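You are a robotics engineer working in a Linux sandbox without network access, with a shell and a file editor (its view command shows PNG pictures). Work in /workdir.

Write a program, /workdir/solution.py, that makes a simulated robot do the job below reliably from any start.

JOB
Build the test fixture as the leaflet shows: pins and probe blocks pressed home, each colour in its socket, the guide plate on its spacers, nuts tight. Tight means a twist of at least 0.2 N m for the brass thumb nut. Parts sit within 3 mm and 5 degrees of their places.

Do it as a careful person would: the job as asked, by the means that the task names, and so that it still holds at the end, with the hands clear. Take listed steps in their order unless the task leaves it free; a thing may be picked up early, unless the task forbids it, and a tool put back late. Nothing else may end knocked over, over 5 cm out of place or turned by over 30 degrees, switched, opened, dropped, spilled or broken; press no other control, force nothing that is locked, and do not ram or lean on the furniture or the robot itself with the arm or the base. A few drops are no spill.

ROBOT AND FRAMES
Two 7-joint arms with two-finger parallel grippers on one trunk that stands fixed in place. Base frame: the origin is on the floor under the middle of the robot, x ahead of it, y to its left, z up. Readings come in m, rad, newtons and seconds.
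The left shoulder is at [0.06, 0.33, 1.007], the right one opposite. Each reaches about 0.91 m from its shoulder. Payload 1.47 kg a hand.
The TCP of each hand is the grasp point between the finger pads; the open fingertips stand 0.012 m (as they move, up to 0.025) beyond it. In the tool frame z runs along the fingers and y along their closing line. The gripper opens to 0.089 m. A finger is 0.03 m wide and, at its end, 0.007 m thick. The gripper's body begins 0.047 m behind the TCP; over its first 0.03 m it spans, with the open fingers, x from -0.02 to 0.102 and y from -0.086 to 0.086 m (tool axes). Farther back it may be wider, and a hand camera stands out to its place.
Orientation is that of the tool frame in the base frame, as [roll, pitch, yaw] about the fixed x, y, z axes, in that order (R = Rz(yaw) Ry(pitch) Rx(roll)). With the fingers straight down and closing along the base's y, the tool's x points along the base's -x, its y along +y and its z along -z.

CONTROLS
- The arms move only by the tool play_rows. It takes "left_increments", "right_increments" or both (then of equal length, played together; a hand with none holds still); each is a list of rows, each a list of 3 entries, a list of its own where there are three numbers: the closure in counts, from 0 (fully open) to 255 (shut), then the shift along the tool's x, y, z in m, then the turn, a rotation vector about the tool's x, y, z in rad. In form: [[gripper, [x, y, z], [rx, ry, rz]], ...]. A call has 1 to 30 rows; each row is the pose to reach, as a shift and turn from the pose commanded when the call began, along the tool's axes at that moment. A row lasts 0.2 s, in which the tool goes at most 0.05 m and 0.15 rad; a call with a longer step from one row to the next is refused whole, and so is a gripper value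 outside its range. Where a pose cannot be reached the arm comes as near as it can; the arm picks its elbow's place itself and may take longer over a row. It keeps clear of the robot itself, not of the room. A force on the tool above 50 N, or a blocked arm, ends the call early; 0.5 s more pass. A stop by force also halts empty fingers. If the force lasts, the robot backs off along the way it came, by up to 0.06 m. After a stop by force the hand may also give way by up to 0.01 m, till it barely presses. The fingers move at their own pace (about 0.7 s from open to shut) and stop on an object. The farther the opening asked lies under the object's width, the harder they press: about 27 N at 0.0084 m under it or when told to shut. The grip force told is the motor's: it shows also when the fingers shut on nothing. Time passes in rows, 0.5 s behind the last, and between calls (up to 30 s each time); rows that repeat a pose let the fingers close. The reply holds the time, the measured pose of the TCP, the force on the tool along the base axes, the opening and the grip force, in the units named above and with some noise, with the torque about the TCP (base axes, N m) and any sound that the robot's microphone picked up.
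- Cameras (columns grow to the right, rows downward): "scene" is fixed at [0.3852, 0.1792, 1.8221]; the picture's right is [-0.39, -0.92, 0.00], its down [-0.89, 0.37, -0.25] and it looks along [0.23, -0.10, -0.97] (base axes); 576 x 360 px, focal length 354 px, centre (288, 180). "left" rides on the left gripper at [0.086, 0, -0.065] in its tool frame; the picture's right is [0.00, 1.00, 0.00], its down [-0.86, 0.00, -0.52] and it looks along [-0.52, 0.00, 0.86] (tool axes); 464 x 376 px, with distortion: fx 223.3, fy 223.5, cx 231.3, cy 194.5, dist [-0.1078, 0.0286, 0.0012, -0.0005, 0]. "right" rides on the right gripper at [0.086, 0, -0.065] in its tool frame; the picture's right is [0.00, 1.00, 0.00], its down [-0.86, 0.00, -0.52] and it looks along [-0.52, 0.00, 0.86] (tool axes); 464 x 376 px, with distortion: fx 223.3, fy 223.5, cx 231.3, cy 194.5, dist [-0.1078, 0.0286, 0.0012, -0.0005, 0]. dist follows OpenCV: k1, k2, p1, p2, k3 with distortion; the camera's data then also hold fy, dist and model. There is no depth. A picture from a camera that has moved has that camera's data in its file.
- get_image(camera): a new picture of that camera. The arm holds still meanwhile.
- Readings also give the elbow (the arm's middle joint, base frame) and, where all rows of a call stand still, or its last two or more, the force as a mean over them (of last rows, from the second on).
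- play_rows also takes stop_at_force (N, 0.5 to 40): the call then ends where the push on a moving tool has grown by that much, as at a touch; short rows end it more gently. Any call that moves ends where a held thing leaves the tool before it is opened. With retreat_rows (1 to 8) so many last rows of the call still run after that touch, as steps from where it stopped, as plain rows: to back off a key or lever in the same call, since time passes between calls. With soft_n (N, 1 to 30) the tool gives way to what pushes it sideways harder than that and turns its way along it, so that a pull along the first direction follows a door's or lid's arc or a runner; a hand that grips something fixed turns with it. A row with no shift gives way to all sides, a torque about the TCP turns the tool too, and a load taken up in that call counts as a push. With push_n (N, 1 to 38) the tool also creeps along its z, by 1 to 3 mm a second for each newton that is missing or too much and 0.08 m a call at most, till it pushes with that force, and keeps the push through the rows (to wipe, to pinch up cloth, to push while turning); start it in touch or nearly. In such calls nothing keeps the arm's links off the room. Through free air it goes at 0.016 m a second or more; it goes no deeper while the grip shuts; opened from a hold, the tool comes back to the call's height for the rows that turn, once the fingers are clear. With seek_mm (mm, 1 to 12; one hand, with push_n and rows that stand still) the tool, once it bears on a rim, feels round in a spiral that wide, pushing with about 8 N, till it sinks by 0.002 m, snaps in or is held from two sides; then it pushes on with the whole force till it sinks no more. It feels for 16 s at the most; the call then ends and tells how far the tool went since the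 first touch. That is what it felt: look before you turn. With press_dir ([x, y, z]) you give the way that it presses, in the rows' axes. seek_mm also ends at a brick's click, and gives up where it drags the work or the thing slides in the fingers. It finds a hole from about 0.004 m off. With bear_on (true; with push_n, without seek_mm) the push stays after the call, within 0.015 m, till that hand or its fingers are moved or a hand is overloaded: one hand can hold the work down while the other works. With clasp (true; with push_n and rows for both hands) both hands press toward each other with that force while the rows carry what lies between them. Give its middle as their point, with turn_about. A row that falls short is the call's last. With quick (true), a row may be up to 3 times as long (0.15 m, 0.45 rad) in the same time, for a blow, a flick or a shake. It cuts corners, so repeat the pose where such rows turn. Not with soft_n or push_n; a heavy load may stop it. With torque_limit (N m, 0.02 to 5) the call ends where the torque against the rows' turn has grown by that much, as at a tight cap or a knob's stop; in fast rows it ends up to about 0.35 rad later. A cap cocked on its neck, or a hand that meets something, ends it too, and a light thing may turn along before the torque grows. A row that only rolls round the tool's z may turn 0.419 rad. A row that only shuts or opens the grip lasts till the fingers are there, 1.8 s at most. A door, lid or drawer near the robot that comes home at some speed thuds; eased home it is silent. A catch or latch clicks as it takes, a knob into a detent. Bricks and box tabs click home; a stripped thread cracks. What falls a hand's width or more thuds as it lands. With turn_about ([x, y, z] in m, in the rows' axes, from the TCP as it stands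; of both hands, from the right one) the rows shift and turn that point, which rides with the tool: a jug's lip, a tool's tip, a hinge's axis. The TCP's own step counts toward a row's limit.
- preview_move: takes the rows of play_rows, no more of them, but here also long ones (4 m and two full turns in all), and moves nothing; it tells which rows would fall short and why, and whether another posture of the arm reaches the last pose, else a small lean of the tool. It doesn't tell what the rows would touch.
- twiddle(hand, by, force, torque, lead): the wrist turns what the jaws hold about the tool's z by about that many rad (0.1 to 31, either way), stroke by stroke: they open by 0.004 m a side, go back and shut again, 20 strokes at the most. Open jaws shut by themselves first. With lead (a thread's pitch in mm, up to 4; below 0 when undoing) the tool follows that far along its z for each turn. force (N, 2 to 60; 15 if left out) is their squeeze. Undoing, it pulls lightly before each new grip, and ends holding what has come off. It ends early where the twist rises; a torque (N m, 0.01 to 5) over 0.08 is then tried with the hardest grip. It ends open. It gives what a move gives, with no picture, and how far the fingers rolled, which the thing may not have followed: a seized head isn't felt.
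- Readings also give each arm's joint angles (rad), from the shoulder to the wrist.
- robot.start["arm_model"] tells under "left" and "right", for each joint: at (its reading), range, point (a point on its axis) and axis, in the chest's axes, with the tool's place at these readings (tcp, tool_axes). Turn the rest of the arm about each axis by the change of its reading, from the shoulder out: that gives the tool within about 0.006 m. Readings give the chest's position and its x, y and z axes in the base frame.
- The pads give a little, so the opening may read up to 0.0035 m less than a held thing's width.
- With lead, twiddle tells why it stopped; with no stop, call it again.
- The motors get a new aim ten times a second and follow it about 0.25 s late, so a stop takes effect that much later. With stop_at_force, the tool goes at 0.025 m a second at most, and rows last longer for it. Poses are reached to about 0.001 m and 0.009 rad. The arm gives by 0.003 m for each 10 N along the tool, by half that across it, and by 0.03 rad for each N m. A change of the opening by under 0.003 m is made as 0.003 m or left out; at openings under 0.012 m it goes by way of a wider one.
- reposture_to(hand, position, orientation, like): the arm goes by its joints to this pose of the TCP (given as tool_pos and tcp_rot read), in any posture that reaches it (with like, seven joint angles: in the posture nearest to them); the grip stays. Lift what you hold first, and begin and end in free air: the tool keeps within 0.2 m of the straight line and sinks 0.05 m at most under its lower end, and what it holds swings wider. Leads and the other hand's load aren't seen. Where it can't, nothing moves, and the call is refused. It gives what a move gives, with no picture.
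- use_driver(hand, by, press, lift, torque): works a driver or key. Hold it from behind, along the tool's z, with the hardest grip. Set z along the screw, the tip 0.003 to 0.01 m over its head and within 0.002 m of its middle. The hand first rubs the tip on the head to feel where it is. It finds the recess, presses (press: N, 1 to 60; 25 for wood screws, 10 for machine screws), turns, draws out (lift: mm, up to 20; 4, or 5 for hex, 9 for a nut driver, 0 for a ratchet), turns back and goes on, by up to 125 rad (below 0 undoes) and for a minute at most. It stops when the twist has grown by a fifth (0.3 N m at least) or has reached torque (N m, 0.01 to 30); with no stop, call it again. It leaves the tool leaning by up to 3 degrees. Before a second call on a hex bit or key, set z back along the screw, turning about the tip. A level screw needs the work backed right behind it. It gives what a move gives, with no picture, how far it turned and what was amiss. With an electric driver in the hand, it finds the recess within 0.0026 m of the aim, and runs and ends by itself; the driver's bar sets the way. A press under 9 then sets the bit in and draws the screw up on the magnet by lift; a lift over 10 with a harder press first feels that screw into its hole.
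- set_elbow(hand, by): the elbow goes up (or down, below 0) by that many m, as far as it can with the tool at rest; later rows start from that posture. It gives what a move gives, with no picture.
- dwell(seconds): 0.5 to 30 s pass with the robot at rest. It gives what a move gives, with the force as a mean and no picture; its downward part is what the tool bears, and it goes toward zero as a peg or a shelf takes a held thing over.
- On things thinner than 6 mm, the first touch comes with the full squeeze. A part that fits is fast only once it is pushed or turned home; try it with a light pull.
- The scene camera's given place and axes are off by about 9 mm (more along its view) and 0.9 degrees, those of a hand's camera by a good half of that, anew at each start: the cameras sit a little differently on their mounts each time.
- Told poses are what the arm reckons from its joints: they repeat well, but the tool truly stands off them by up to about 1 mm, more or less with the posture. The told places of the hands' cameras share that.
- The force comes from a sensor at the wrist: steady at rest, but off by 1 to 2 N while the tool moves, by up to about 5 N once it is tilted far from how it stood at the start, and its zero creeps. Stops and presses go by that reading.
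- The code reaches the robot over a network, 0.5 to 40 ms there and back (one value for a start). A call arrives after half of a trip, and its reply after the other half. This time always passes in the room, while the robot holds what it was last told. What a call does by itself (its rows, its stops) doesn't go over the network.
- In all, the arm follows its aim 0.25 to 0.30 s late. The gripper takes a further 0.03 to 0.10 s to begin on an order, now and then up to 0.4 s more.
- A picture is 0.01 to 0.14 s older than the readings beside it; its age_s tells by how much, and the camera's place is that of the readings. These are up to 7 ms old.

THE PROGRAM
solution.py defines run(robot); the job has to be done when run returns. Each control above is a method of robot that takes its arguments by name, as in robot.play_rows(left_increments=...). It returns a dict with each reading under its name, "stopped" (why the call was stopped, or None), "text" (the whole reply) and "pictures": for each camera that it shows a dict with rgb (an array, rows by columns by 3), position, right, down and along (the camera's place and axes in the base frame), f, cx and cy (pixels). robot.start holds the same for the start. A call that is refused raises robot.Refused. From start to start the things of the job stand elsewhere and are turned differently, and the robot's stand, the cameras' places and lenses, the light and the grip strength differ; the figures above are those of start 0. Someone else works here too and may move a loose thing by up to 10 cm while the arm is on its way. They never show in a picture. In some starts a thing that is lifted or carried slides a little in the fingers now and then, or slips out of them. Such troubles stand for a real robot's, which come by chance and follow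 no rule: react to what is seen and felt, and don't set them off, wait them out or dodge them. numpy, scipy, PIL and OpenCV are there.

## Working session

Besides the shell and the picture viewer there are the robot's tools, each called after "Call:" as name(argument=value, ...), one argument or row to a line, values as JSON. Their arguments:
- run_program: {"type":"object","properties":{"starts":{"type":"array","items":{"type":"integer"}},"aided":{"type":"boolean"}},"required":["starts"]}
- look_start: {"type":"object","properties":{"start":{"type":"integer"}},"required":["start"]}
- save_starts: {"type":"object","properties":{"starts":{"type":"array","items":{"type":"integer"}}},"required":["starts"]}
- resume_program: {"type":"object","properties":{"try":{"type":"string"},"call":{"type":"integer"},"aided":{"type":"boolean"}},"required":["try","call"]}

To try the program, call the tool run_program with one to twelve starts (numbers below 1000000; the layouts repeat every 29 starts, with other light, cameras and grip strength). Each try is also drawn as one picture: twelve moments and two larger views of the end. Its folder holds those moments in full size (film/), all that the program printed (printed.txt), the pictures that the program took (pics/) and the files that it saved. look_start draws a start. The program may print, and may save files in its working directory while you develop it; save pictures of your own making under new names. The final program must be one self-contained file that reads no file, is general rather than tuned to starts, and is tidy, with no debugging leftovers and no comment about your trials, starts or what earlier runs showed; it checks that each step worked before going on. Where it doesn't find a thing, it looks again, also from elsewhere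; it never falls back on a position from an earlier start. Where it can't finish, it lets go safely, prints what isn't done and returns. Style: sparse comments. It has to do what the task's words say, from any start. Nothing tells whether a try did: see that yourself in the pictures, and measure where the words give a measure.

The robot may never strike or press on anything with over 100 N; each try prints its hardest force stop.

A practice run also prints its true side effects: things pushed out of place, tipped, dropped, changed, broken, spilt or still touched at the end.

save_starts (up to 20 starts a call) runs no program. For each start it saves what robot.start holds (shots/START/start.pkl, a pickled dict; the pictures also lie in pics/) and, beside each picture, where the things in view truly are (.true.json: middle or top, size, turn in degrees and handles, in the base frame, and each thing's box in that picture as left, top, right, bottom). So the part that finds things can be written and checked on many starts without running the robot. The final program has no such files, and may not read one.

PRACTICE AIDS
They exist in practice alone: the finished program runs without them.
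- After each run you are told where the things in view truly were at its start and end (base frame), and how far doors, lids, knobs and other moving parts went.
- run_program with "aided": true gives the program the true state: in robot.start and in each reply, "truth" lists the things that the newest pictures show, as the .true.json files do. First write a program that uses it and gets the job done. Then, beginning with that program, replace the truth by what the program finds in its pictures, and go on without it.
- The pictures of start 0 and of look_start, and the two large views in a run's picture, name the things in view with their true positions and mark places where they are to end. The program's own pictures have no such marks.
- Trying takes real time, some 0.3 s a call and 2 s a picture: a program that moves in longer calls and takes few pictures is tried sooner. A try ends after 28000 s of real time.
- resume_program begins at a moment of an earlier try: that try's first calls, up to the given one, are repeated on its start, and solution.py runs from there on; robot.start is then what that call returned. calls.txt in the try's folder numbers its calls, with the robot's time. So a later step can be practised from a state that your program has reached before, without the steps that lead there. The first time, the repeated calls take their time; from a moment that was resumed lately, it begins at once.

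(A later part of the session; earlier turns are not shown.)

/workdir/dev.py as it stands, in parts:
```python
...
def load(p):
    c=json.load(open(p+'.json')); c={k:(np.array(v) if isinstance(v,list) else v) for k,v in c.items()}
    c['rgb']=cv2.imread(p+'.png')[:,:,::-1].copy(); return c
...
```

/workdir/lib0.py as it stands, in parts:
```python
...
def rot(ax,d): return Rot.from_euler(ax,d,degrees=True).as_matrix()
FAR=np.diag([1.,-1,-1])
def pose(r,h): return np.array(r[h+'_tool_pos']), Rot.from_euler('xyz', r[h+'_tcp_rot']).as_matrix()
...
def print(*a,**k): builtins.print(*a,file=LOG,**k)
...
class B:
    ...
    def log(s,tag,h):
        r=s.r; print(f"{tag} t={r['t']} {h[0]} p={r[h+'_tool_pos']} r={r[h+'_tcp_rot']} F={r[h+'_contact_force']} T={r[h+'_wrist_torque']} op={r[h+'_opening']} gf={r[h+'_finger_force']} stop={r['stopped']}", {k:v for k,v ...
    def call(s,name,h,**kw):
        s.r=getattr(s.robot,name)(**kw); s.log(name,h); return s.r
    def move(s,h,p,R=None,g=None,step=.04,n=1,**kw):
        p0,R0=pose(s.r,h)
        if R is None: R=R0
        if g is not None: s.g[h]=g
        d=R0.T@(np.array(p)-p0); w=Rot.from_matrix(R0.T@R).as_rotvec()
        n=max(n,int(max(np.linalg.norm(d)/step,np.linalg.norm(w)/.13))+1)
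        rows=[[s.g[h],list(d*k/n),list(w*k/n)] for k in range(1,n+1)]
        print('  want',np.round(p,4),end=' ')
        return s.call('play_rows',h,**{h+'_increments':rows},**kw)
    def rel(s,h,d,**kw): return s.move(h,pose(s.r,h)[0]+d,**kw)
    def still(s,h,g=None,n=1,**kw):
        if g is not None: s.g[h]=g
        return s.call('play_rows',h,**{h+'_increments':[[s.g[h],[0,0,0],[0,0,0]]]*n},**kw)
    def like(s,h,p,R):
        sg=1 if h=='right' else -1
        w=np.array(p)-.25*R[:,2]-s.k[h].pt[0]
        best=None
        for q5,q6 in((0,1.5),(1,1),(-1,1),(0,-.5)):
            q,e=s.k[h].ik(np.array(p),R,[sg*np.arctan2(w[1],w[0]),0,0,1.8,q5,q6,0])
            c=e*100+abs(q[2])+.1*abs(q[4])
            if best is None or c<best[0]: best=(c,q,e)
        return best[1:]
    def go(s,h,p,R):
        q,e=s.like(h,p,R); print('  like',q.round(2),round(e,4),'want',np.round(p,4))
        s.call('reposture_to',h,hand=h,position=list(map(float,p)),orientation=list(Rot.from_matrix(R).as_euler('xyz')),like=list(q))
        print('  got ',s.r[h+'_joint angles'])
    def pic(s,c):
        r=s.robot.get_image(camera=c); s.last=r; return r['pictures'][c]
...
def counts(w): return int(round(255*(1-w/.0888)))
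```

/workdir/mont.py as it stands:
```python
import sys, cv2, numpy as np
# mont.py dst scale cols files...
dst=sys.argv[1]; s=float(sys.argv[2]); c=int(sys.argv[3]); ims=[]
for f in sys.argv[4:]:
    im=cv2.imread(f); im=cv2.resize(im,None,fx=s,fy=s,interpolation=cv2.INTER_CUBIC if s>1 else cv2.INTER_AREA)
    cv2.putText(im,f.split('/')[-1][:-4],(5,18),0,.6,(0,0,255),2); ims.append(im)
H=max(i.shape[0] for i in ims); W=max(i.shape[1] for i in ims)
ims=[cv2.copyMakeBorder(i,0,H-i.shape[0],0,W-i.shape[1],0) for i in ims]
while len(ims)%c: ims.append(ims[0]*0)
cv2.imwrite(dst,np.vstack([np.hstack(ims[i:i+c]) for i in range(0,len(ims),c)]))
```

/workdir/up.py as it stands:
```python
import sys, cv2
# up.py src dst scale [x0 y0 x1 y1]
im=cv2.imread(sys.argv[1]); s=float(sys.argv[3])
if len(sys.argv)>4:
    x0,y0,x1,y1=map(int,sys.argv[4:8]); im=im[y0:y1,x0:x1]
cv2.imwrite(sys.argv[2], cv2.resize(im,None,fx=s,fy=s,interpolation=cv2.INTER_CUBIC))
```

View /workdir/v/a.png

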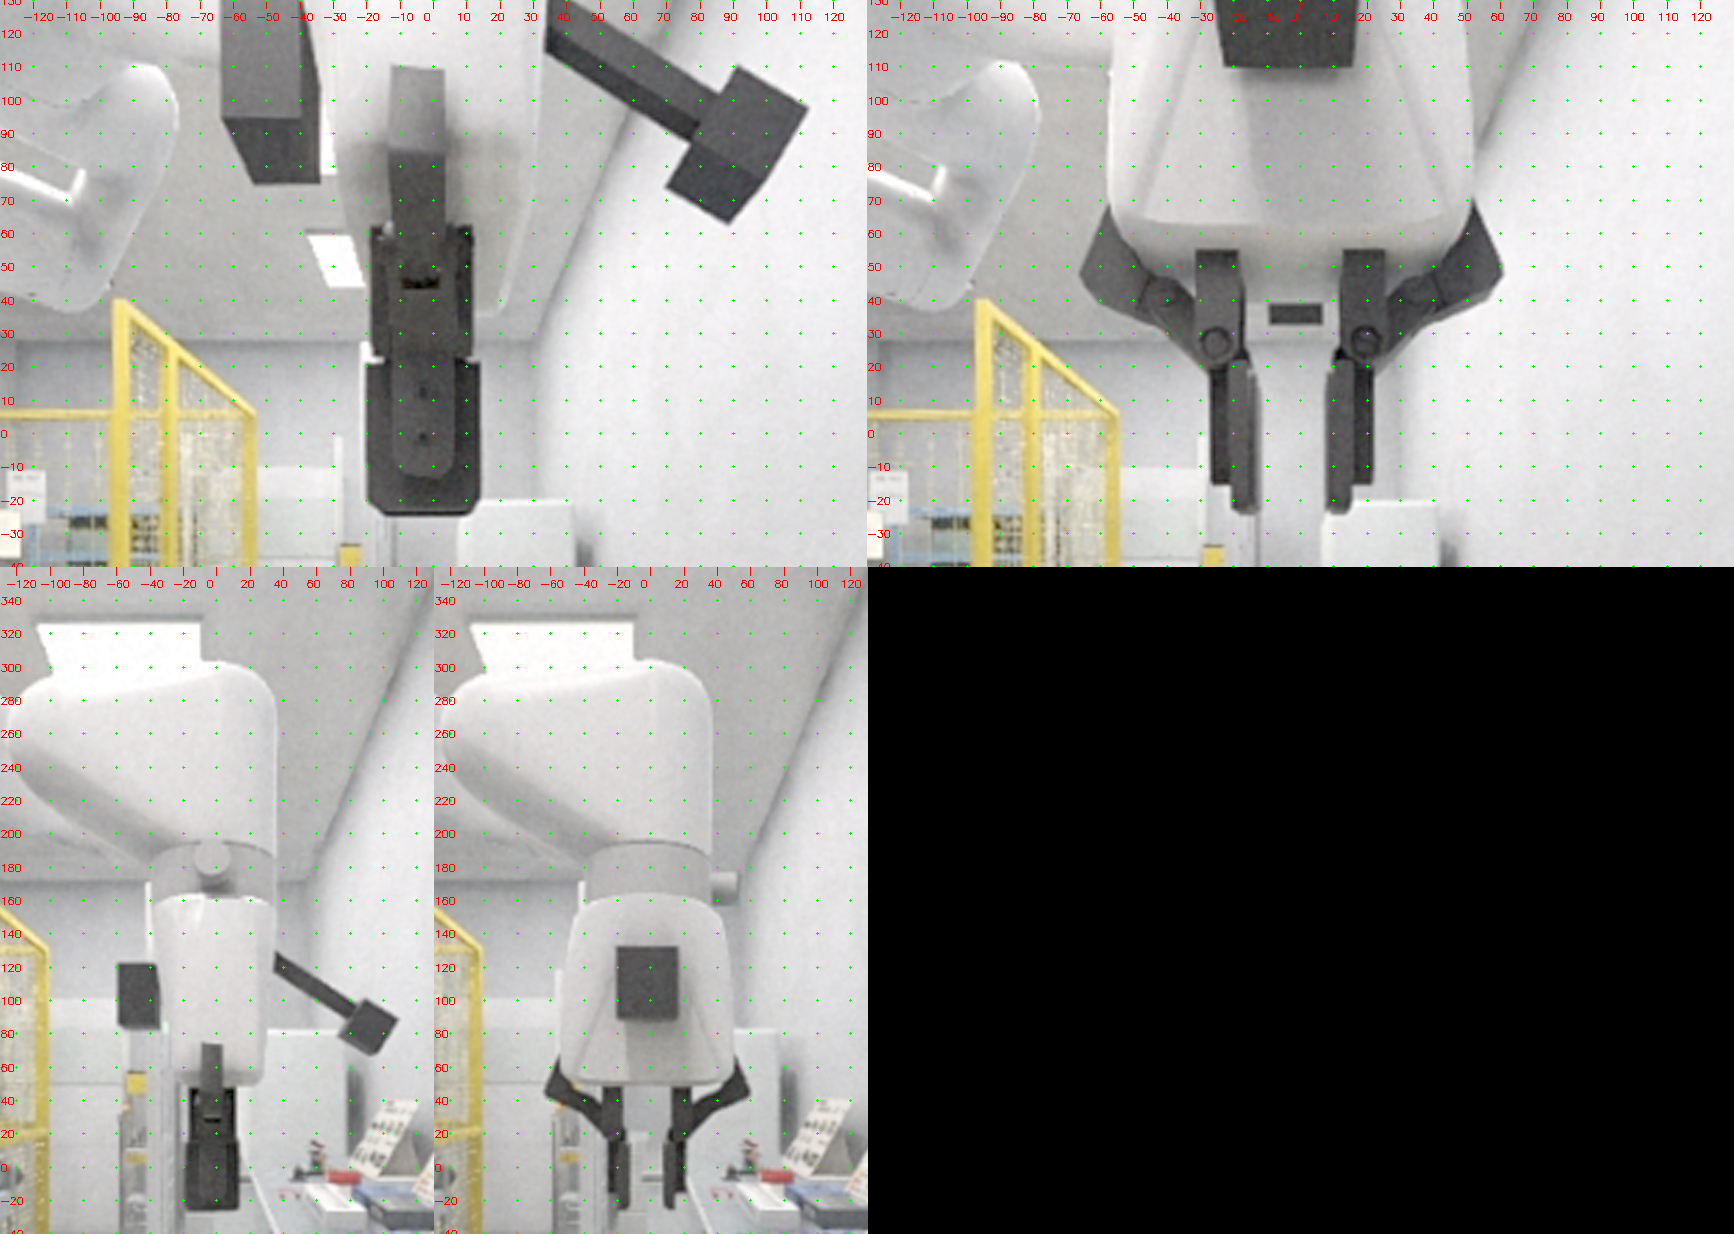

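```bash
cd /workdir
cat > solution.py <<'E'
import sys; sys.path.insert(0,'/workdir')
from lib0 import *
Z=np.array([0,0,1.])
def dirv(a): return np.array([np.cos(np.radians(a)),np.sin(np.radians(a)),0])
def frame(x,z): return np.c_[x,np.cross(z,x),z]
def tr(b,tag):
    b.pic('right')
    print(tag,[(t['name'][:3],t['centre'],t['yaw'],t['tilt'],t['foot_top_z']) for t in b.last['truth'] if t['centre'][2]>.79])
def run(robot):
    b=B(robot); h='right'
    F=np.array([.545,-.0735,.804])
    b.go('left',[.4,.4,1.05],FAR)
    a=np.radians(20); ca,sa=np.cos(a),np.sin(a)
    # pin
    u=dirv(103); c=np.array([.344,-.223,.757])-u*.005
    R=frame(u*ca-Z*sa,-Z*ca-u*sa)
    tip=np.array([0,0,.016]); b.g[h]=counts(.032)
    p=c-R@tip+Z*.006
    b.go(h,p+Z*.12,R); b.pic(h); b.move(h,p+Z*.05); b.pic(h)
    b.move(h,p+Z*.01); b.move(h,p-Z*.005,stop_at_force=4); b.rel(h,Z*.003); b.still(h,255); b.pic(h)
    off=R.T@(c-pose(b.r,h)[0]); print('off',off)
    b.rel(h,Z*.15); tr(b,'lifted')
    d=dirv(70); R2=frame(Z*ca+d*sa,d*ca-Z*sa)
    tgt=F+[-.02,-.07,.01+.007]
    b.move(h,tgt+Z*.08-R2@off,R2); tr(b,'over')
    b.move(h,tgt+Z*.016-R2@off,R2); tr(b,'near')
    b.still(h,n=3,push_n=20,seek_mm=4,press_dir=list(R2.T@-Z)); print(b.r['text'][-500:]); tr(b,'seek')
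    b.still(h,n=5,push_n=35,press_dir=list(R2.T@-Z)); tr(b,'push')
    b.still(h,counts(.026)); b.rel(h,Z*.08); tr(b,'released')
    # block
    u=dirv(113); c=np.array([.407,-.281,.767])
    R=frame(u*ca-Z*sa,-Z*ca-u*sa); b.g[h]=counts(.032)
    p=c-R@np.array([0,0,.0245])-Z*.002
    b.move(h,p+Z*.14,R); b.pic(h); b.move(h,p+Z*.05); b.pic(h)
    b.move(h,p+Z*.005); b.move(h,p-Z*.006,stop_at_force=4); b.rel(h,Z*.003); b.still(h,255); b.pic(h)
    off=R.T@(c-pose(b.r,h)[0]); print('off',off)
    b.rel(h,Z*.13); tr(b,'lifted')
    d=dirv(10); R2=frame(Z*ca+d*sa,d*ca-Z*sa)
    tgt=F+[-.063,0,.0195]
    b.move(h,tgt+Z*.07-R2@off,R2); tr(b,'over')
    b.move(h,tgt+Z*.006-R2@off,R2); b.rel(h,-Z*.012,stop_at_force=3); tr(b,'down')
    b.still(h,counts(.028)); tr(b,'open'); b.rel(h,Z*.06); tr(b,'released')
    R3=rot('z',10)@FAR
    b.move(h,tgt+Z*.08,R3); tr(b,'above')
    b.move(h,tgt+Z*(.0245-.008),R3); b.pic(h); b.still(h,255); tr(b,'regrasp')
    off=R3.T@(tgt-pose(b.r,h)[0])
    b.rel(h,Z*.04)
    tgt=F+[.04,0,.0195]
    b.move(h,tgt+Z*.04-FAR@off,FAR); b.pic(h)
    b.move(h,tgt+Z*.012-FAR@off,FAR); tr(b,'near')
    b.still(h,n=3,push_n=20,seek_mm=4); print(b.r['text'][-500:]); tr(b,'seek')
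    b.still(h,n=5,push_n=35); tr(b,'push')
    b.still(h,counts(.028)); b.rel(h,Z*.08); tr(b,'released')
E
```

```text
(no output)
```

Call:
run_program(
  starts=[13],
  aided=true,
)

```text
start 13: the program ran to its end; ended at 91 s after 61 calls; force stops 0; side effects: none; picture: runs/007_start13/film.png
truly, at the start (base frame, m): green guide plate middle [0.6, 0.186, 0.784], turned -90.0 degrees; white spacer middle [0.467, 0.173, 0.774], turned 13.0 degrees; white spacer middle [0.664, -0.013, 0.774], turned 148.0 degrees; white spacer middle [0.385, 0.021, 0.774], turned -63.0 degrees; white spacer middle [0.396, -0.201, 0.774], turned -108.0 degrees; blue probe block middle [0.544, -0.238, 0.767], turned -88.0 degrees; red probe block middle [0.407, -0.281, 0.767], turned -67.0 degrees; blue probe block middle [0.655, -0.353, 0.767], turned -61.0 degrees; yellow probe block middle [0.404, -0.421, 0.767], turned -44.0 degrees; blue probe block middle [0.481, -0.433, 0.767], turned 174.0 degrees; red probe block middle [0.662, -0.234, 0.767], turned -121.0 degrees; red probe block middle [0.444, -0.308, 0.767], turned -166.0 degrees; yellow probe block middle [0.525, -0.452, 0.759], turned 14.0 degrees; yellow probe block middle [0.707, -0.392, 0.759], turned 27.0 degrees; tooling pin middle [0.647, -0.448, 0.757], turned 15.0 degrees; tooling pin middle [0.344, -0.223, 0.757], turned 103.0 degrees
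truly, at the end (base frame, m): green guide plate middle [0.6, 0.186, 0.784], turned -90.0 degrees; white spacer middle [0.467, 0.173, 0.774], turned 13.0 degrees; white spacer middle [0.664, -0.013, 0.774], turned 148.0 degrees; white spacer middle [0.385, 0.021, 0.774], turned -63.0 degrees; white spacer middle [0.396, -0.201, 0.774], turned -108.0 degrees; blue probe block middle [0.544, -0.238, 0.767], turned -88.0 degrees; red probe block middle [0.436, -0.199, 0.767], turned -68.0 degrees; blue probe block middle [0.655, -0.353, 0.767], turned -61.0 degrees; yellow probe block middle [0.404, -0.421, 0.767], turned -44.0 degrees; blue probe block middle [0.481, -0.433, 0.767], turned 174.0 degrees; red probe block middle [0.662, -0.234, 0.767], turned -121.0 degrees; red probe block middle [0.444, -0.308, 0.767], turned -167.0 degrees; yellow probe block middle [0.525, -0.452, 0.759], turned 14.0 degrees; yellow probe block middle [0.707, -0.392, 0.759], turned 27.0 degrees; tooling pin middle [0.647, -0.448, 0.757], turned 15.0 degrees; tooling pin middle [0.345, -0.223, 0.757], turned 14.0 degrees
```

```bash
cd /workdir; R=$(ls -d runs/*|tail -1); grep -v -E "^(left|right|chest|t:)" $R/log.txt | sed -e 's/T=\[[^]]*\]//' -e 's/play_rows//'| cut -c1-330; python3 mont.py v/a.png 0.8 5 $(ls $R/pics/*png | tail -n +4)
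```

```text
  like [-0.2  -0.45 -0.    2.23 -0.    1.36 -0.2 ] 0.0 want [0.4  0.4  1.05]
reposture_to t=3.4 l p=[0.3998, 0.4006, 1.05] r=[3.14, -0.003, 0.005] F=[0.0, 0.5, 0.2]  op=0.0887 gf=0.0 stop=None 
  got  [-0.225, -0.452, 0.016, 2.238, 0.009, 1.354, -0.209]
  like [ 0.58 -0.39  0.    2.64 -0.38  1.05 -1.  ] 0.0 want [ 0.3439 -0.2225  0.898 ]
reposture_to t=8.5 r p=[0.3439, -0.2229, 0.8983] r=[3.141, 0.345, 1.799] F=[0.1, 0.1, 0.1]  op=0.0887 gf=0.1 stop=None 
  got  [0.56, -0.396, 0.016, 2.642, -0.37, 1.047, -1.016]
  want [ 0.3439 -0.2225  0.828 ]  t=9.9 r p=[0.3433, -0.2226, 0.8276] r=[3.14, 0.351, 1.796] F=[-0.2, -0.2, 0.1]  op=0.0315 gf=0.1 stop=None 
  want [ 0.3439 -0.2225  0.788 ]  t=10.7 r p=[0.3444, -0.2217, 0.7887] r=[3.14, 0.353, 1.796] F=[0.1, 0.5, 0.0]  op=0.0315 gf=0.0 stop=None 
  want [ 0.3439 -0.2225  0.773 ]  t=11.7 r p=[0.3437, -0.2226, 0.7847] r=[3.14, 0.351, 1.796] F=[-0.8, -0.1, 1.3]  op=0.0315 gf=0.1 stop=stopped in row 1 (right hand): the force on the tool changed by as much as was asked; the commanded pose now lies on the row's line, as far along as the tool got {'stopped in row 1 (right hand)
  want [ 0.3437 -0.2226  0.7877]  t=12.4 r p=[0.3437, -0.2227, 0.7877] r=[3.14, 0.351, 1.796] F=[-0.1, 0.0, -0.3]  op=0.0315 gf=0.0 stop=None 
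 t=13.5 r p=[0.3442, -0.2218, 0.789] r=[3.138, 0.349, 1.796] F=[0.0, 0.6, 3.3]  op=0.0 gf=22.5 stop=None 
off [ 0.00518973 -0.00046482  0.03216478]
  want [ 0.3442 -0.2218  0.939 ]  t=14.4 r p=[0.3438, -0.2231, 0.8547] r=[3.138, 0.349, 1.796] F=[-0.3, -0.1, -0.2]  op=0.0 gf=22.6 stop=stopped in row 2 (right hand): the held thing left the tool; the commanded pose is now the measured one {'stopped in row 2 (right hand)': 'the held thing left the tool; the commanded pose is no
lifted []
  want [ 0.5145 -0.1737  0.9071]  t=17.8 r p=[0.5145, -0.1741, 0.9077] r=[3.138, -1.224, 1.229] F=[0.2, 0.3, -0.4]  op=0.0 gf=22.8 stop=None 
over []
  want [ 0.5145 -0.1737  0.8431]  t=18.7 r p=[0.5143, -0.1744, 0.8426] r=[-3.139, -1.22, 1.218] F=[-0.1, 0.2, -0.1]  op=0.0 gf=22.5 stop=None 
near []
 t=36.6 r p=[0.5101, -0.1737, 0.8264] r=[3.12, -1.225, 1.232] F=[0.5, -4.5, 8.1]  op=0.0 gf=22.8 stop=None {'the right tool went since the first touch': [-0.004, -0.0005, 0.0]}
: [0.5, -4.5, 8.1]
the right tool went since the first touch: [-0.004, -0.0005, 0.0]
seek []
 t=38.2 r p=[0.5099, -0.1743, 0.8258] r=[3.11, -1.25, 1.248] F=[-10.0, -8.6, 34.9]  op=0.0 gf=21.9 stop=None 
push []
 t=39.9 r p=[0.5138, -0.1754, 0.8264] r=[3.1, -1.253, 1.253] F=[6.3, -0.5, 1.4]  op=0.0253 gf=0.0 stop=None 
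  want [ 0.5138 -0.1754  0.9064]  t=41.0 r p=[0.5091, -0.1677, 0.8895] r=[-3.138, -1.224, 1.215] F=[0.3, 1.0, 0.0]  op=0.026 gf=0.0 stop=None 
released []
  want [ 0.4037 -0.2733  0.928 ]  t=44.4 r p=[0.4043, -0.2739, 0.9287] r=[-3.14, 0.353, 1.97] F=[-0.1, 0.0, -0.3]  op=0.032 gf=0.1 stop=None 
  want [ 0.4037 -0.2733  0.838 ]  t=45.5 r p=[0.4031, -0.2726, 0.8389] r=[-3.136, 0.353, 1.971] F=[-0.3, 0.1, -0.2]  op=0.032 gf=0.0 stop=None 
  want [ 0.4037 -0.2733  0.793 ]  t=46.5 r p=[0.4034, -0.2735, 0.7927] r=[-3.136, 0.353, 1.971] F=[0.1, -0.1, 0.1]  op=0.032 gf=0.2 stop=None 
  want [ 0.4037 -0.2733  0.782 ]  t=47.5 r p=[0.4038, -0.2731, 0.7883] r=[-3.138, 0.351, 1.971] F=[-0.2, 0.2, 0.0]  op=0.032 gf=0.1 stop=stopped in row 1 (right hand): the force on the tool changed by as much as was asked; the commanded pose now lies on the row's line, as far along as the tool got {'stopped in row 1 (right hand)
  want [ 0.4038 -0.2731  0.7913]  t=48.2 r p=[0.4037, -0.2729, 0.7916] r=[-3.136, 0.351, 1.972] F=[0.2, 0.3, -0.2]  op=0.032 gf=0.0 stop=None 
 t=49.4 r p=[0.4036, -0.2729, 0.7916] r=[-3.136, 0.351, 1.971] F=[0.3, 0.1, -0.2]  op=0.0 gf=22.3 stop=None 
off [ 1.58895081e-04 -3.52056390e-05  2.61209401e-02]
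  want [ 0.4036 -0.2729  0.9216]  t=50.7 r p=[0.4033, -0.2728, 0.9216] r=[-3.14, 0.349, 1.972] F=[0.1, 0.3, 0.0]  op=0.0 gf=22.5 stop=None 
lifted []
  want [ 0.4578 -0.0778  0.9023]  t=55.0 r p=[0.4578, -0.0784, 0.9016] r=[3.133, -1.223, 0.185] F=[0.1, -0.2, -0.4]  op=0.0 gf=22.8 stop=None 
over []
  want [ 0.4578 -0.0778  0.8383]  t=56.0 r p=[0.4574, -0.0778, 0.8382] r=[3.133, -1.22, 0.183] F=[-0.2, 0.4, -0.1]  op=0.0 gf=23.1 stop=None 
  want [ 0.4574 -0.0778  0.8262]  t=57.0 r p=[0.4576, -0.078, 0.8265] r=[3.133, -1.22, 0.183] F=[0.6, 0.1, 0.5]  op=0.0 gf=22.7 stop=None 
down []
 t=58.1 r p=[0.4577, -0.0781, 0.8268] r=[3.133, -1.222, 0.182] F=[0.6, -0.2, 0.7]  op=0.028 gf=0.1 stop=None 
open []
  want [ 0.4577 -0.0781  0.8868]  t=59.0 r p=[0.4578, -0.0777, 0.8861] r=[3.131, -1.22, 0.185] F=[0.1, 0.1, -0.1]  op=0.028 gf=0.0 stop=None 
released []
  want [ 0.482  -0.0735  0.9035]  t=61.8 r p=[0.4824, -0.0732, 0.904] r=[-3.14, -0.004, 0.174] F=[0.2, 0.2, 0.1]  op=0.028 gf=0.0 stop=None 
above []
  want [ 0.482  -0.0735  0.84  ]  t=62.7 r p=[0.4808, -0.0735, 0.84] r=[-3.138, 0.001, 0.175] F=[-0.1, 0.2, 0.1]  op=0.028 gf=0.0 stop=None 
 t=63.9 r p=[0.4809, -0.0738, 0.8396] r=[-3.138, 0.003, 0.175] F=[0.2, 0.1, -0.1]  op=0.0 gf=22.7 stop=None 
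regrasp []
  want [ 0.4809 -0.0738  0.8796]  t=64.8 r p=[0.4817, -0.0734, 0.8801] r=[-3.138, 0.001, 0.175] F=[-0.1, -0.1, -0.4]  op=0.0 gf=22.8 stop=None 
  want [ 0.5839 -0.0736  0.8796]  t=66.1 r p=[0.5606, -0.0741, 0.8791] r=[3.14, 0.003, 0.04] F=[-0.1, -0.3, 0.3]  op=0.0 gf=22.6 stop=None 
  want [ 0.5839 -0.0736  0.8516]  t=66.9 r p=[0.5614, -0.0739, 0.8782] r=[3.14, 0.0, 0.04] F=[-0.1, 0.0, -0.1]  op=0.0 gf=23.2 stop=None 
near []
 t=86.4 r p=[0.5656, -0.0757, 0.8364] r=[-3.134, -0.002, 0.036] F=[0.1, 3.0, 8.4]  op=0.0 gf=22.8 stop=None {'the right tool went since the first touch': [0.0038, -0.0017, 0.0]}
_force: [0.1, 3.0, 8.4]
the right tool went since the first touch: [0.0038, -0.0017, 0.0]
seek []
 t=87.9 r p=[0.5655, -0.0758, 0.8364] r=[-3.131, -0.003, 0.037] F=[-1.9, 1.6, 34.2]  op=0.0 gf=22.0 stop=None 
push []
 t=90.0 r p=[0.5663, -0.0762, 0.8369] r=[-3.131, -0.002, 0.037] F=[0.8, -0.7, 1.7]  op=0.028 gf=0.0 stop=None 
  want [ 0.5663 -0.0762  0.9169]  t=91.2 r p=[0.5646, -0.0775, 0.8753] r=[3.142, -0.002, 0.035] F=[0.4, 0.3, -0.6]  op=0.028 gf=0.1 stop=None 
released []
```

View /workdir/v/a.png

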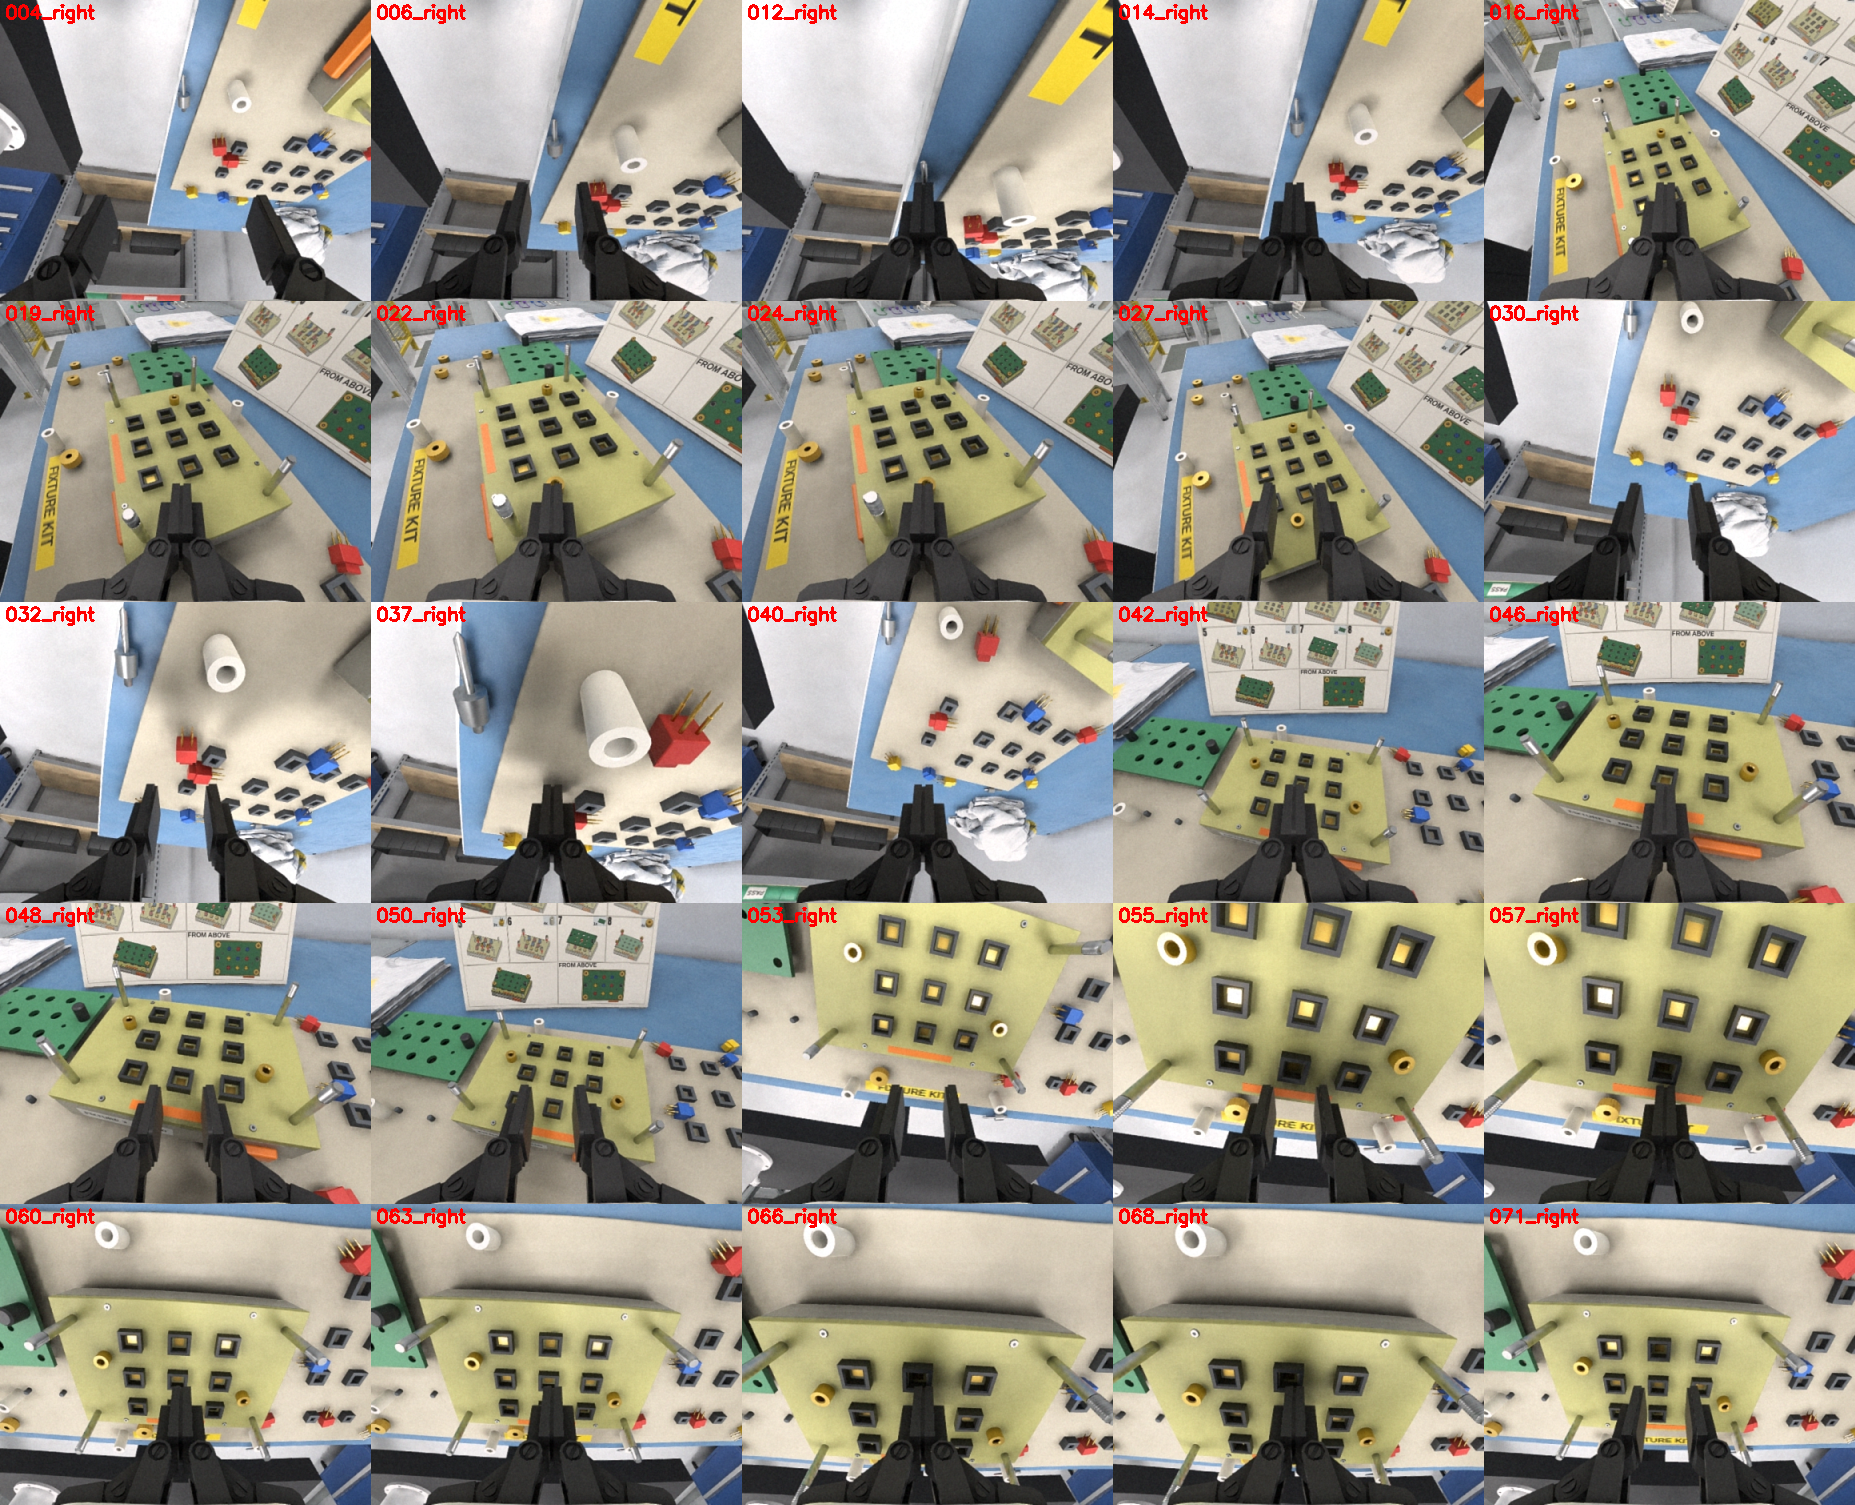

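View /workdir/runs/007_start13/film.png

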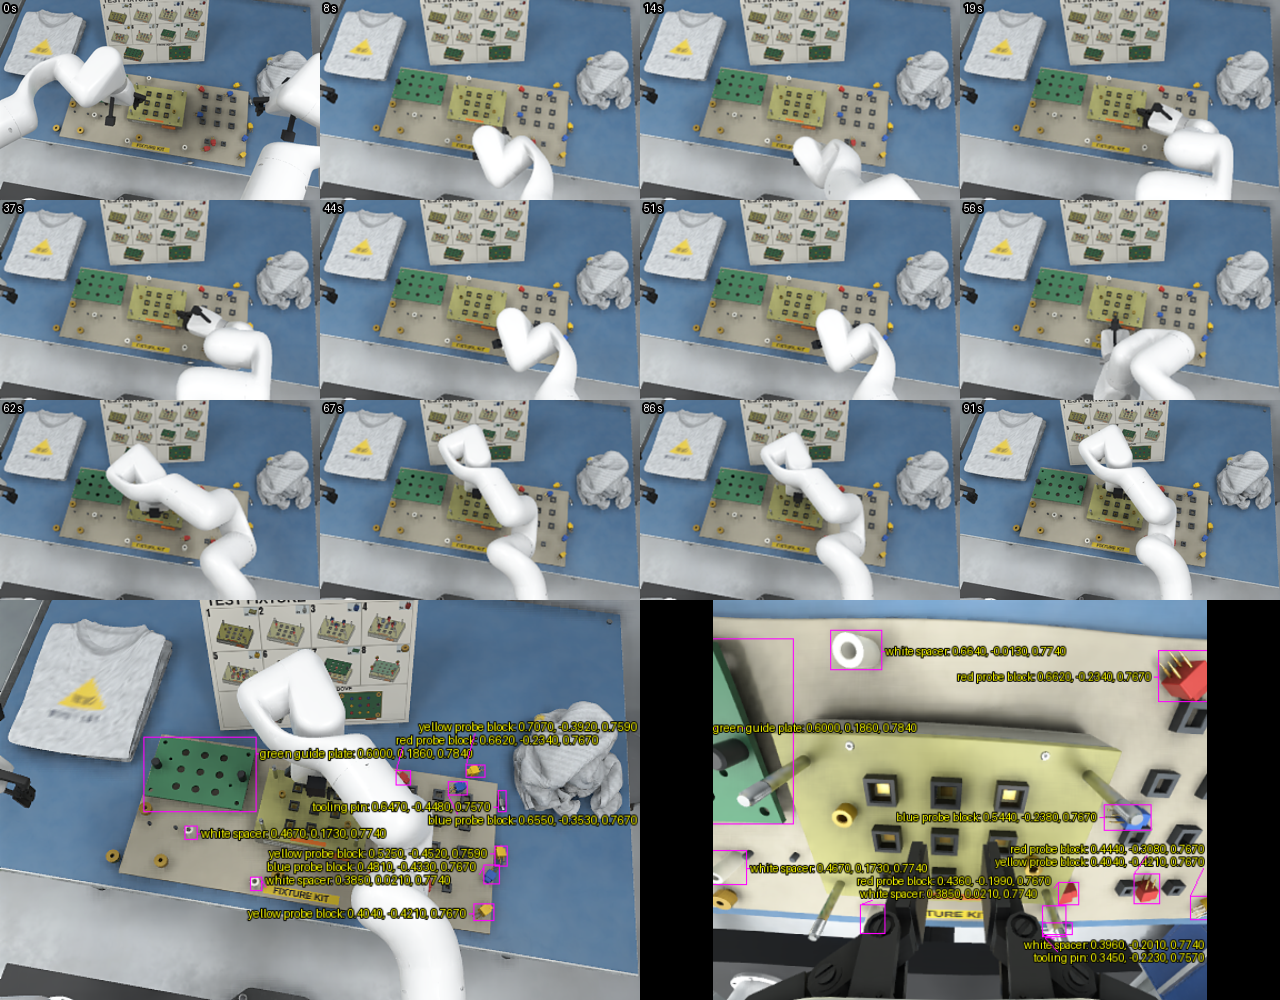

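```bash
cd /workdir; grep -E "joint angles|elbow" runs/007_start13/log.txt | head
```

```text
right_joint angles: [0.723, 0.501, -0.833, 2.423, 1.85, 1.466, -2.686]
right_elbow: [0.2139, -0.2451, 1.2472]
right_joint angles: [0.258, 1.227, 0.829, 0.667, 2.372, -1.436, -2.443]
right_elbow: [0.328, -0.219, 1.0721]
```

```bash
cd /workdir
python3 - <<'E'
import json
for t in json.load(open('shots/10/pics/000_scene.true.json'))['things']: print(t['name'],t['centre'],t['yaw'],t['tilt'],t['box'])
E
python3 up.py shots/10/pics/000_scene.png v/a.png 5 140 80 430 230
```

```text
green guide plate [0.65, 0.236, 0.784] -90.0 0 [156, 105, 231, 157]
white spacer [0.509, 0.122, 0.774] 78.0 0 [232, 173, 239, 180]
white spacer [0.42, 0.091, 0.774] 27.0 0 [244, 204, 252, 210]Traceback (most recent call last):
  File "<stdin>", line 2, in <module>
KeyError: 'box'
```

View /workdir/v/a.png

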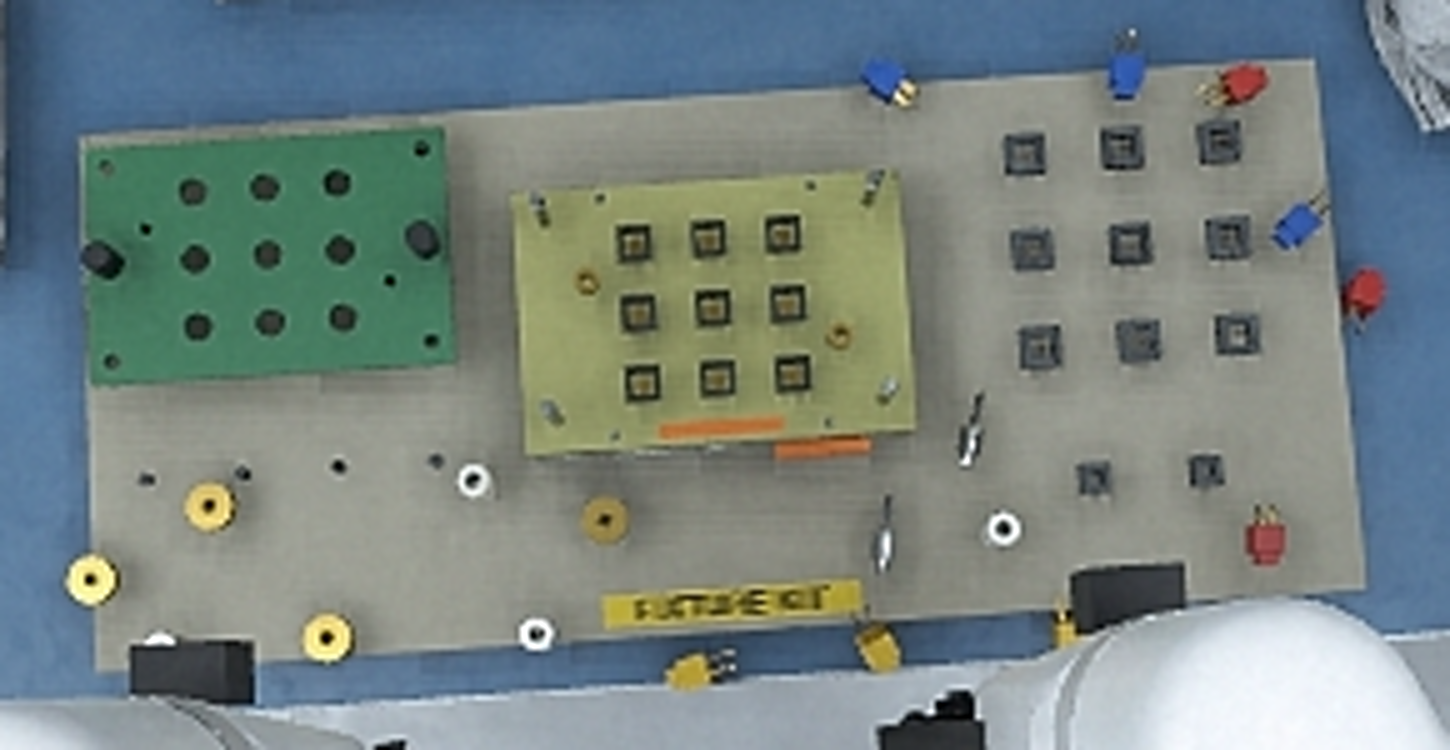

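```bash
cd /workdir; python3 - <<'E'
import json
for t in json.load(open('shots/10/pics/000_scene.true.json'))['things']:
    if t['name'][0] in 'rt': print(t['name'],t['centre'],t['yaw'],t['tilt'])
s=open('lib0.py').read()
a=s.index("        r=s.r; print(f\"{tag}"); e=s.index("    def call(")
s=s[:a]+"""        r=s.r; ex={k[:45]:v for k,v in r.items() if not k.startswith(('left','right','chest','stopped')) and k not in('t','text','pictures','truth','arm_model')}
        print(f"{tag[:5]} t={r['t']} {h[0]} p={r[h+'_tool_pos']} F={r[h+'_contact_force']} op={r[h+'_opening']} {(r['stopped'] or '')[:80]}", ex or '')
"""+s[e:]
s=s.replace("print('  want',np.round(p,4),end=' ')","pass").replace("; print('  like',q.round(2),round(e,4),'want',np.round(p,4))","").replace("print('  got ',s.r[h+'_joint angles'])","print('  like',q.round(1),round(e,4),'got ',np.round(s.r[h+'_joint angles'],1))")
s=s.replace("c=e*100+abs(q[2])+.1*abs(q[4])","c=e*100+abs(q[2])+.5*abs(q[4])")
open('lib0.py','w').write(s)
E
cat > solution.py <<'E'
import sys; sys.path.insert(0,'/workdir')
from lib0 import *
Z=np.array([0,0,1.])
def dirv(a): return np.array([np.cos(np.radians(a)),np.sin(np.radians(a)),0])
def frame(x,z): return np.c_[x,np.cross(z,x),z]
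def tr(b,tag,h='right',name=''):
    b.pic(h)
    print('   >>',tag,[(t['centre'],t['yaw'],t['tilt'],t['foot_top_z']) for t in b.last['truth'] if t['centre'][2]>.79 and t['name'].startswith(name)])
def near(b,name,p):
    t=min([t for t in b.last['truth'] if t['name'].startswith(name)],key=lambda t:np.linalg.norm(np.array(t['centre'][:2])-p[:2])); return np.array(t['centre']),t['yaw']
def run(robot):
    b=B(robot); h='right'
    F=np.array([.595,-.0235,.804]); b.pic('scene')
    a=np.radians(20); ca,sa=np.cos(a),np.sin(a)
    c,yaw=near(b,'tool',np.array([.46,-.11]))
    u=dirv(-1)
    R=frame(u*ca-Z*sa,-Z*ca-u*sa); b.still(h,counts(.03))
    c=c-u*.005
    p=c-R@np.array([0,0,.0245])+Z*.001
    b.go(h,p+Z*.12,R); b.pic(h); b.move(h,p+Z*.03); b.pic(h)
    b.move(h,p+Z*.003); b.move(h,p-Z*.008,stop_at_force=4); b.rel(h,Z*.0015); b.still(h,255); b.pic(h)
    off=R.T@(c-pose(b.r,h)[0]); print('off',off)
    b.rel(h,Z*.16); tr(b,'lifted')
    d=dirv(70); R2=frame(Z*ca+d*sa,d*ca-Z*sa)
    tgt=F+[-.02,-.07,.01+.007]
    b.go(h,tgt+Z*.08-R2@off,R2); tr(b,'over')
    b.move(h,tgt+Z*.016-R2@off,R2); tr(b,'near')
    b.still(h,n=3,push_n=20,seek_mm=4,press_dir=list(R2.T@-Z)); tr(b,'seek')
    b.still(h,n=5,push_n=35,press_dir=list(R2.T@-Z)); tr(b,'push')
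    b.still(h,counts(.026)); b.rel(h,Z*.08); tr(b,'released')
    b.pic('scene'); c,yaw=near(b,'red',np.array([.45,-.32])); u=dirv(yaw+180); print(c,yaw)
    R=frame(u*ca-Z*sa,-Z*ca-u*sa); b.g[h]=counts(.032)
    p=c-R@np.array([0,0,.0245])-Z*.002
    b.go(h,p+Z*.14,R); b.pic(h); b.move(h,p+Z*.05); b.pic(h)
    b.move(h,p+Z*.005); b.move(h,p-Z*.006,stop_at_force=4); b.rel(h,Z*.002); b.still(h,255); b.pic(h)
    off=R.T@(c-pose(b.r,h)[0]); print('off',off)
    b.rel(h,Z*.13); tr(b,'lifted',name='red')
    d=dirv(25); R2=frame(Z*ca+d*sa,d*ca-Z*sa)
    tgt=F+[-.064,0,.0195]
    b.go(h,tgt+Z*.07-R2@off,R2); tr(b,'over',name='red')
    b.move(h,tgt+Z*.006-R2@off,R2); b.rel(h,-Z*.012,stop_at_force=3); tr(b,'down',name='red')
    b.still(h,counts(.028)); tr(b,'open',name='red'); b.rel(h,Z*.07); tr(b,'released',name='red')
    R3=rot('z',25)@FAR
    b.go(h,tgt+Z*.08,R3); tr(b,'above',name='red')
    tgt,_=near(b,'red',tgt)
    b.move(h,tgt+Z*(.0245-.008),R3); b.pic(h); b.still(h,255); tr(b,'regrasp',name='red')
    off=R3.T@(tgt-pose(b.r,h)[0])
    b.rel(h,Z*.04)
    tgt=F+[.04,0,.0195]
    b.move(h,tgt+Z*.04-FAR@off,FAR); b.pic(h)
    b.move(h,tgt+Z*.012-FAR@off,FAR); tr(b,'near',name='red')
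    b.still(h,n=3,push_n=20,seek_mm=4); tr(b,'seek',name='red')
    b.still(h,n=5,push_n=35); tr(b,'push',name='red')
    b.still(h,counts(.028)); b.rel(h,Z*.08); tr(b,'released')
E
```

```text
red probe block [0.584, -0.401, 0.761] -25.0 82
red probe block [0.716, -0.335, 0.767] -74.0 90
red probe block [0.452, -0.33, 0.767] 175.0 90
tooling pin [0.465, -0.111, 0.765] 81.0 90
tooling pin [0.523, -0.166, 0.765] 74.0 90
```

Call:
run_program(
  starts=[10],
  aided=true,
)

```text
start 10: the program crashed; ended at 12 s after 14 calls; force stops 0; side effects: fx pin0 is still touched; picture: runs/008_start10/film.png
truly, at the start (base frame, m): green guide plate middle [0.65, 0.236, 0.784], turned -90.0 degrees; white spacer middle [0.509, 0.122, 0.774], turned 78.0 degrees; white spacer middle [0.42, 0.091, 0.774], turned 27.0 degrees; white spacer middle [0.425, 0.302, 0.774], turned -135.0 degrees; white spacer middle [0.462, -0.176, 0.774], turned -148.0 degrees; blue probe block middle [0.734, -0.273, 0.767], turned 172.0 degrees; red probe block middle [0.584, -0.401, 0.761], turned -25.0 degrees; blue probe block middle [0.634, -0.37, 0.767], turned 128.0 degrees; yellow probe block middle [0.405, -0.214, 0.761], turned -178.0 degrees; blue probe block middle [0.73, -0.135, 0.767], turned -3.0 degrees; red probe block middle [0.716, -0.335, 0.767], turned -74.0 degrees; red probe block middle [0.452, -0.33, 0.767], turned 175.0 degrees; yellow probe block middle [0.394, 0.0, 0.759], turned -164.0 degrees; yellow probe block middle [0.405, -0.1, 0.763], turned -154.0 degrees; tooling pin middle [0.465, -0.111, 0.765], turned 81.0 degrees; tooling pin middle [0.523, -0.166, 0.765], turned 74.0 degrees
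truly, at the end (base frame, m): green guide plate middle [0.65, 0.236, 0.784], turned -90.0 degrees; white spacer middle [0.509, 0.122, 0.774], turned 78.0 degrees; white spacer middle [0.42, 0.091, 0.774], turned 27.0 degrees; white spacer middle [0.425, 0.302, 0.774], turned -135.0 degrees; white spacer middle [0.462, -0.176, 0.774], turned -148.0 degrees; blue probe block middle [0.734, -0.273, 0.767], turned 172.0 degrees; red probe block middle [0.584, -0.401, 0.761], turned -25.0 degrees; blue probe block middle [0.634, -0.37, 0.767], turned 128.0 degrees; yellow probe block middle [0.405, -0.214, 0.761], turned -178.0 degrees; blue probe block middle [0.73, -0.135, 0.767], turned -3.0 degrees; red probe block middle [0.716, -0.335, 0.767], turned -74.0 degrees; red probe block middle [0.452, -0.33, 0.767], turned 175.0 degrees; yellow probe block middle [0.394, 0.0, 0.759], turned -164.0 degrees; yellow probe block middle [0.405, -0.1, 0.763], turned -154.0 degrees; tooling pin middle [0.466, -0.111, 0.926], turned 87.0 degrees; tooling pin middle [0.523, -0.166, 0.765], turned 74.0 degrees
Traceback (most recent call last):
  File "solution.py", line 26, in run
    b.go(h,tgt+Z*.08-R2@off,R2); tr(b,'over')
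    ~~~~^^^^^^^^^^^^^^^^^^^^^^^
  File "/workdir/lib0.py", line 65, in go
    s.call('reposture_to',h,hand=h,position=list(map(float,p)),orientation=list(Rot.from_matrix(R).as_euler('xyz')),like=list(q))
    ~~~~~~^^^^^^^^^^^^^^^^^^^^^^^^^^^^^^^^^^^^^^^^^^^^^^^^^^^^^^^^^^^^^^^^^^^^^^^^^^^^^^^^^^^^^^^^^^^^^^^^^^^^^^^^^^^^^^^^^^^^^^^
  File "/workdir/lib0.py", line 40, in call
    s.r=getattr(s.robot,name)(**kw); s.log(name,h); return s.r
        ~~~~~~~~~~~~~~~~~~~~~^^^^^^
Refused: it found no way there; nothing moved
```

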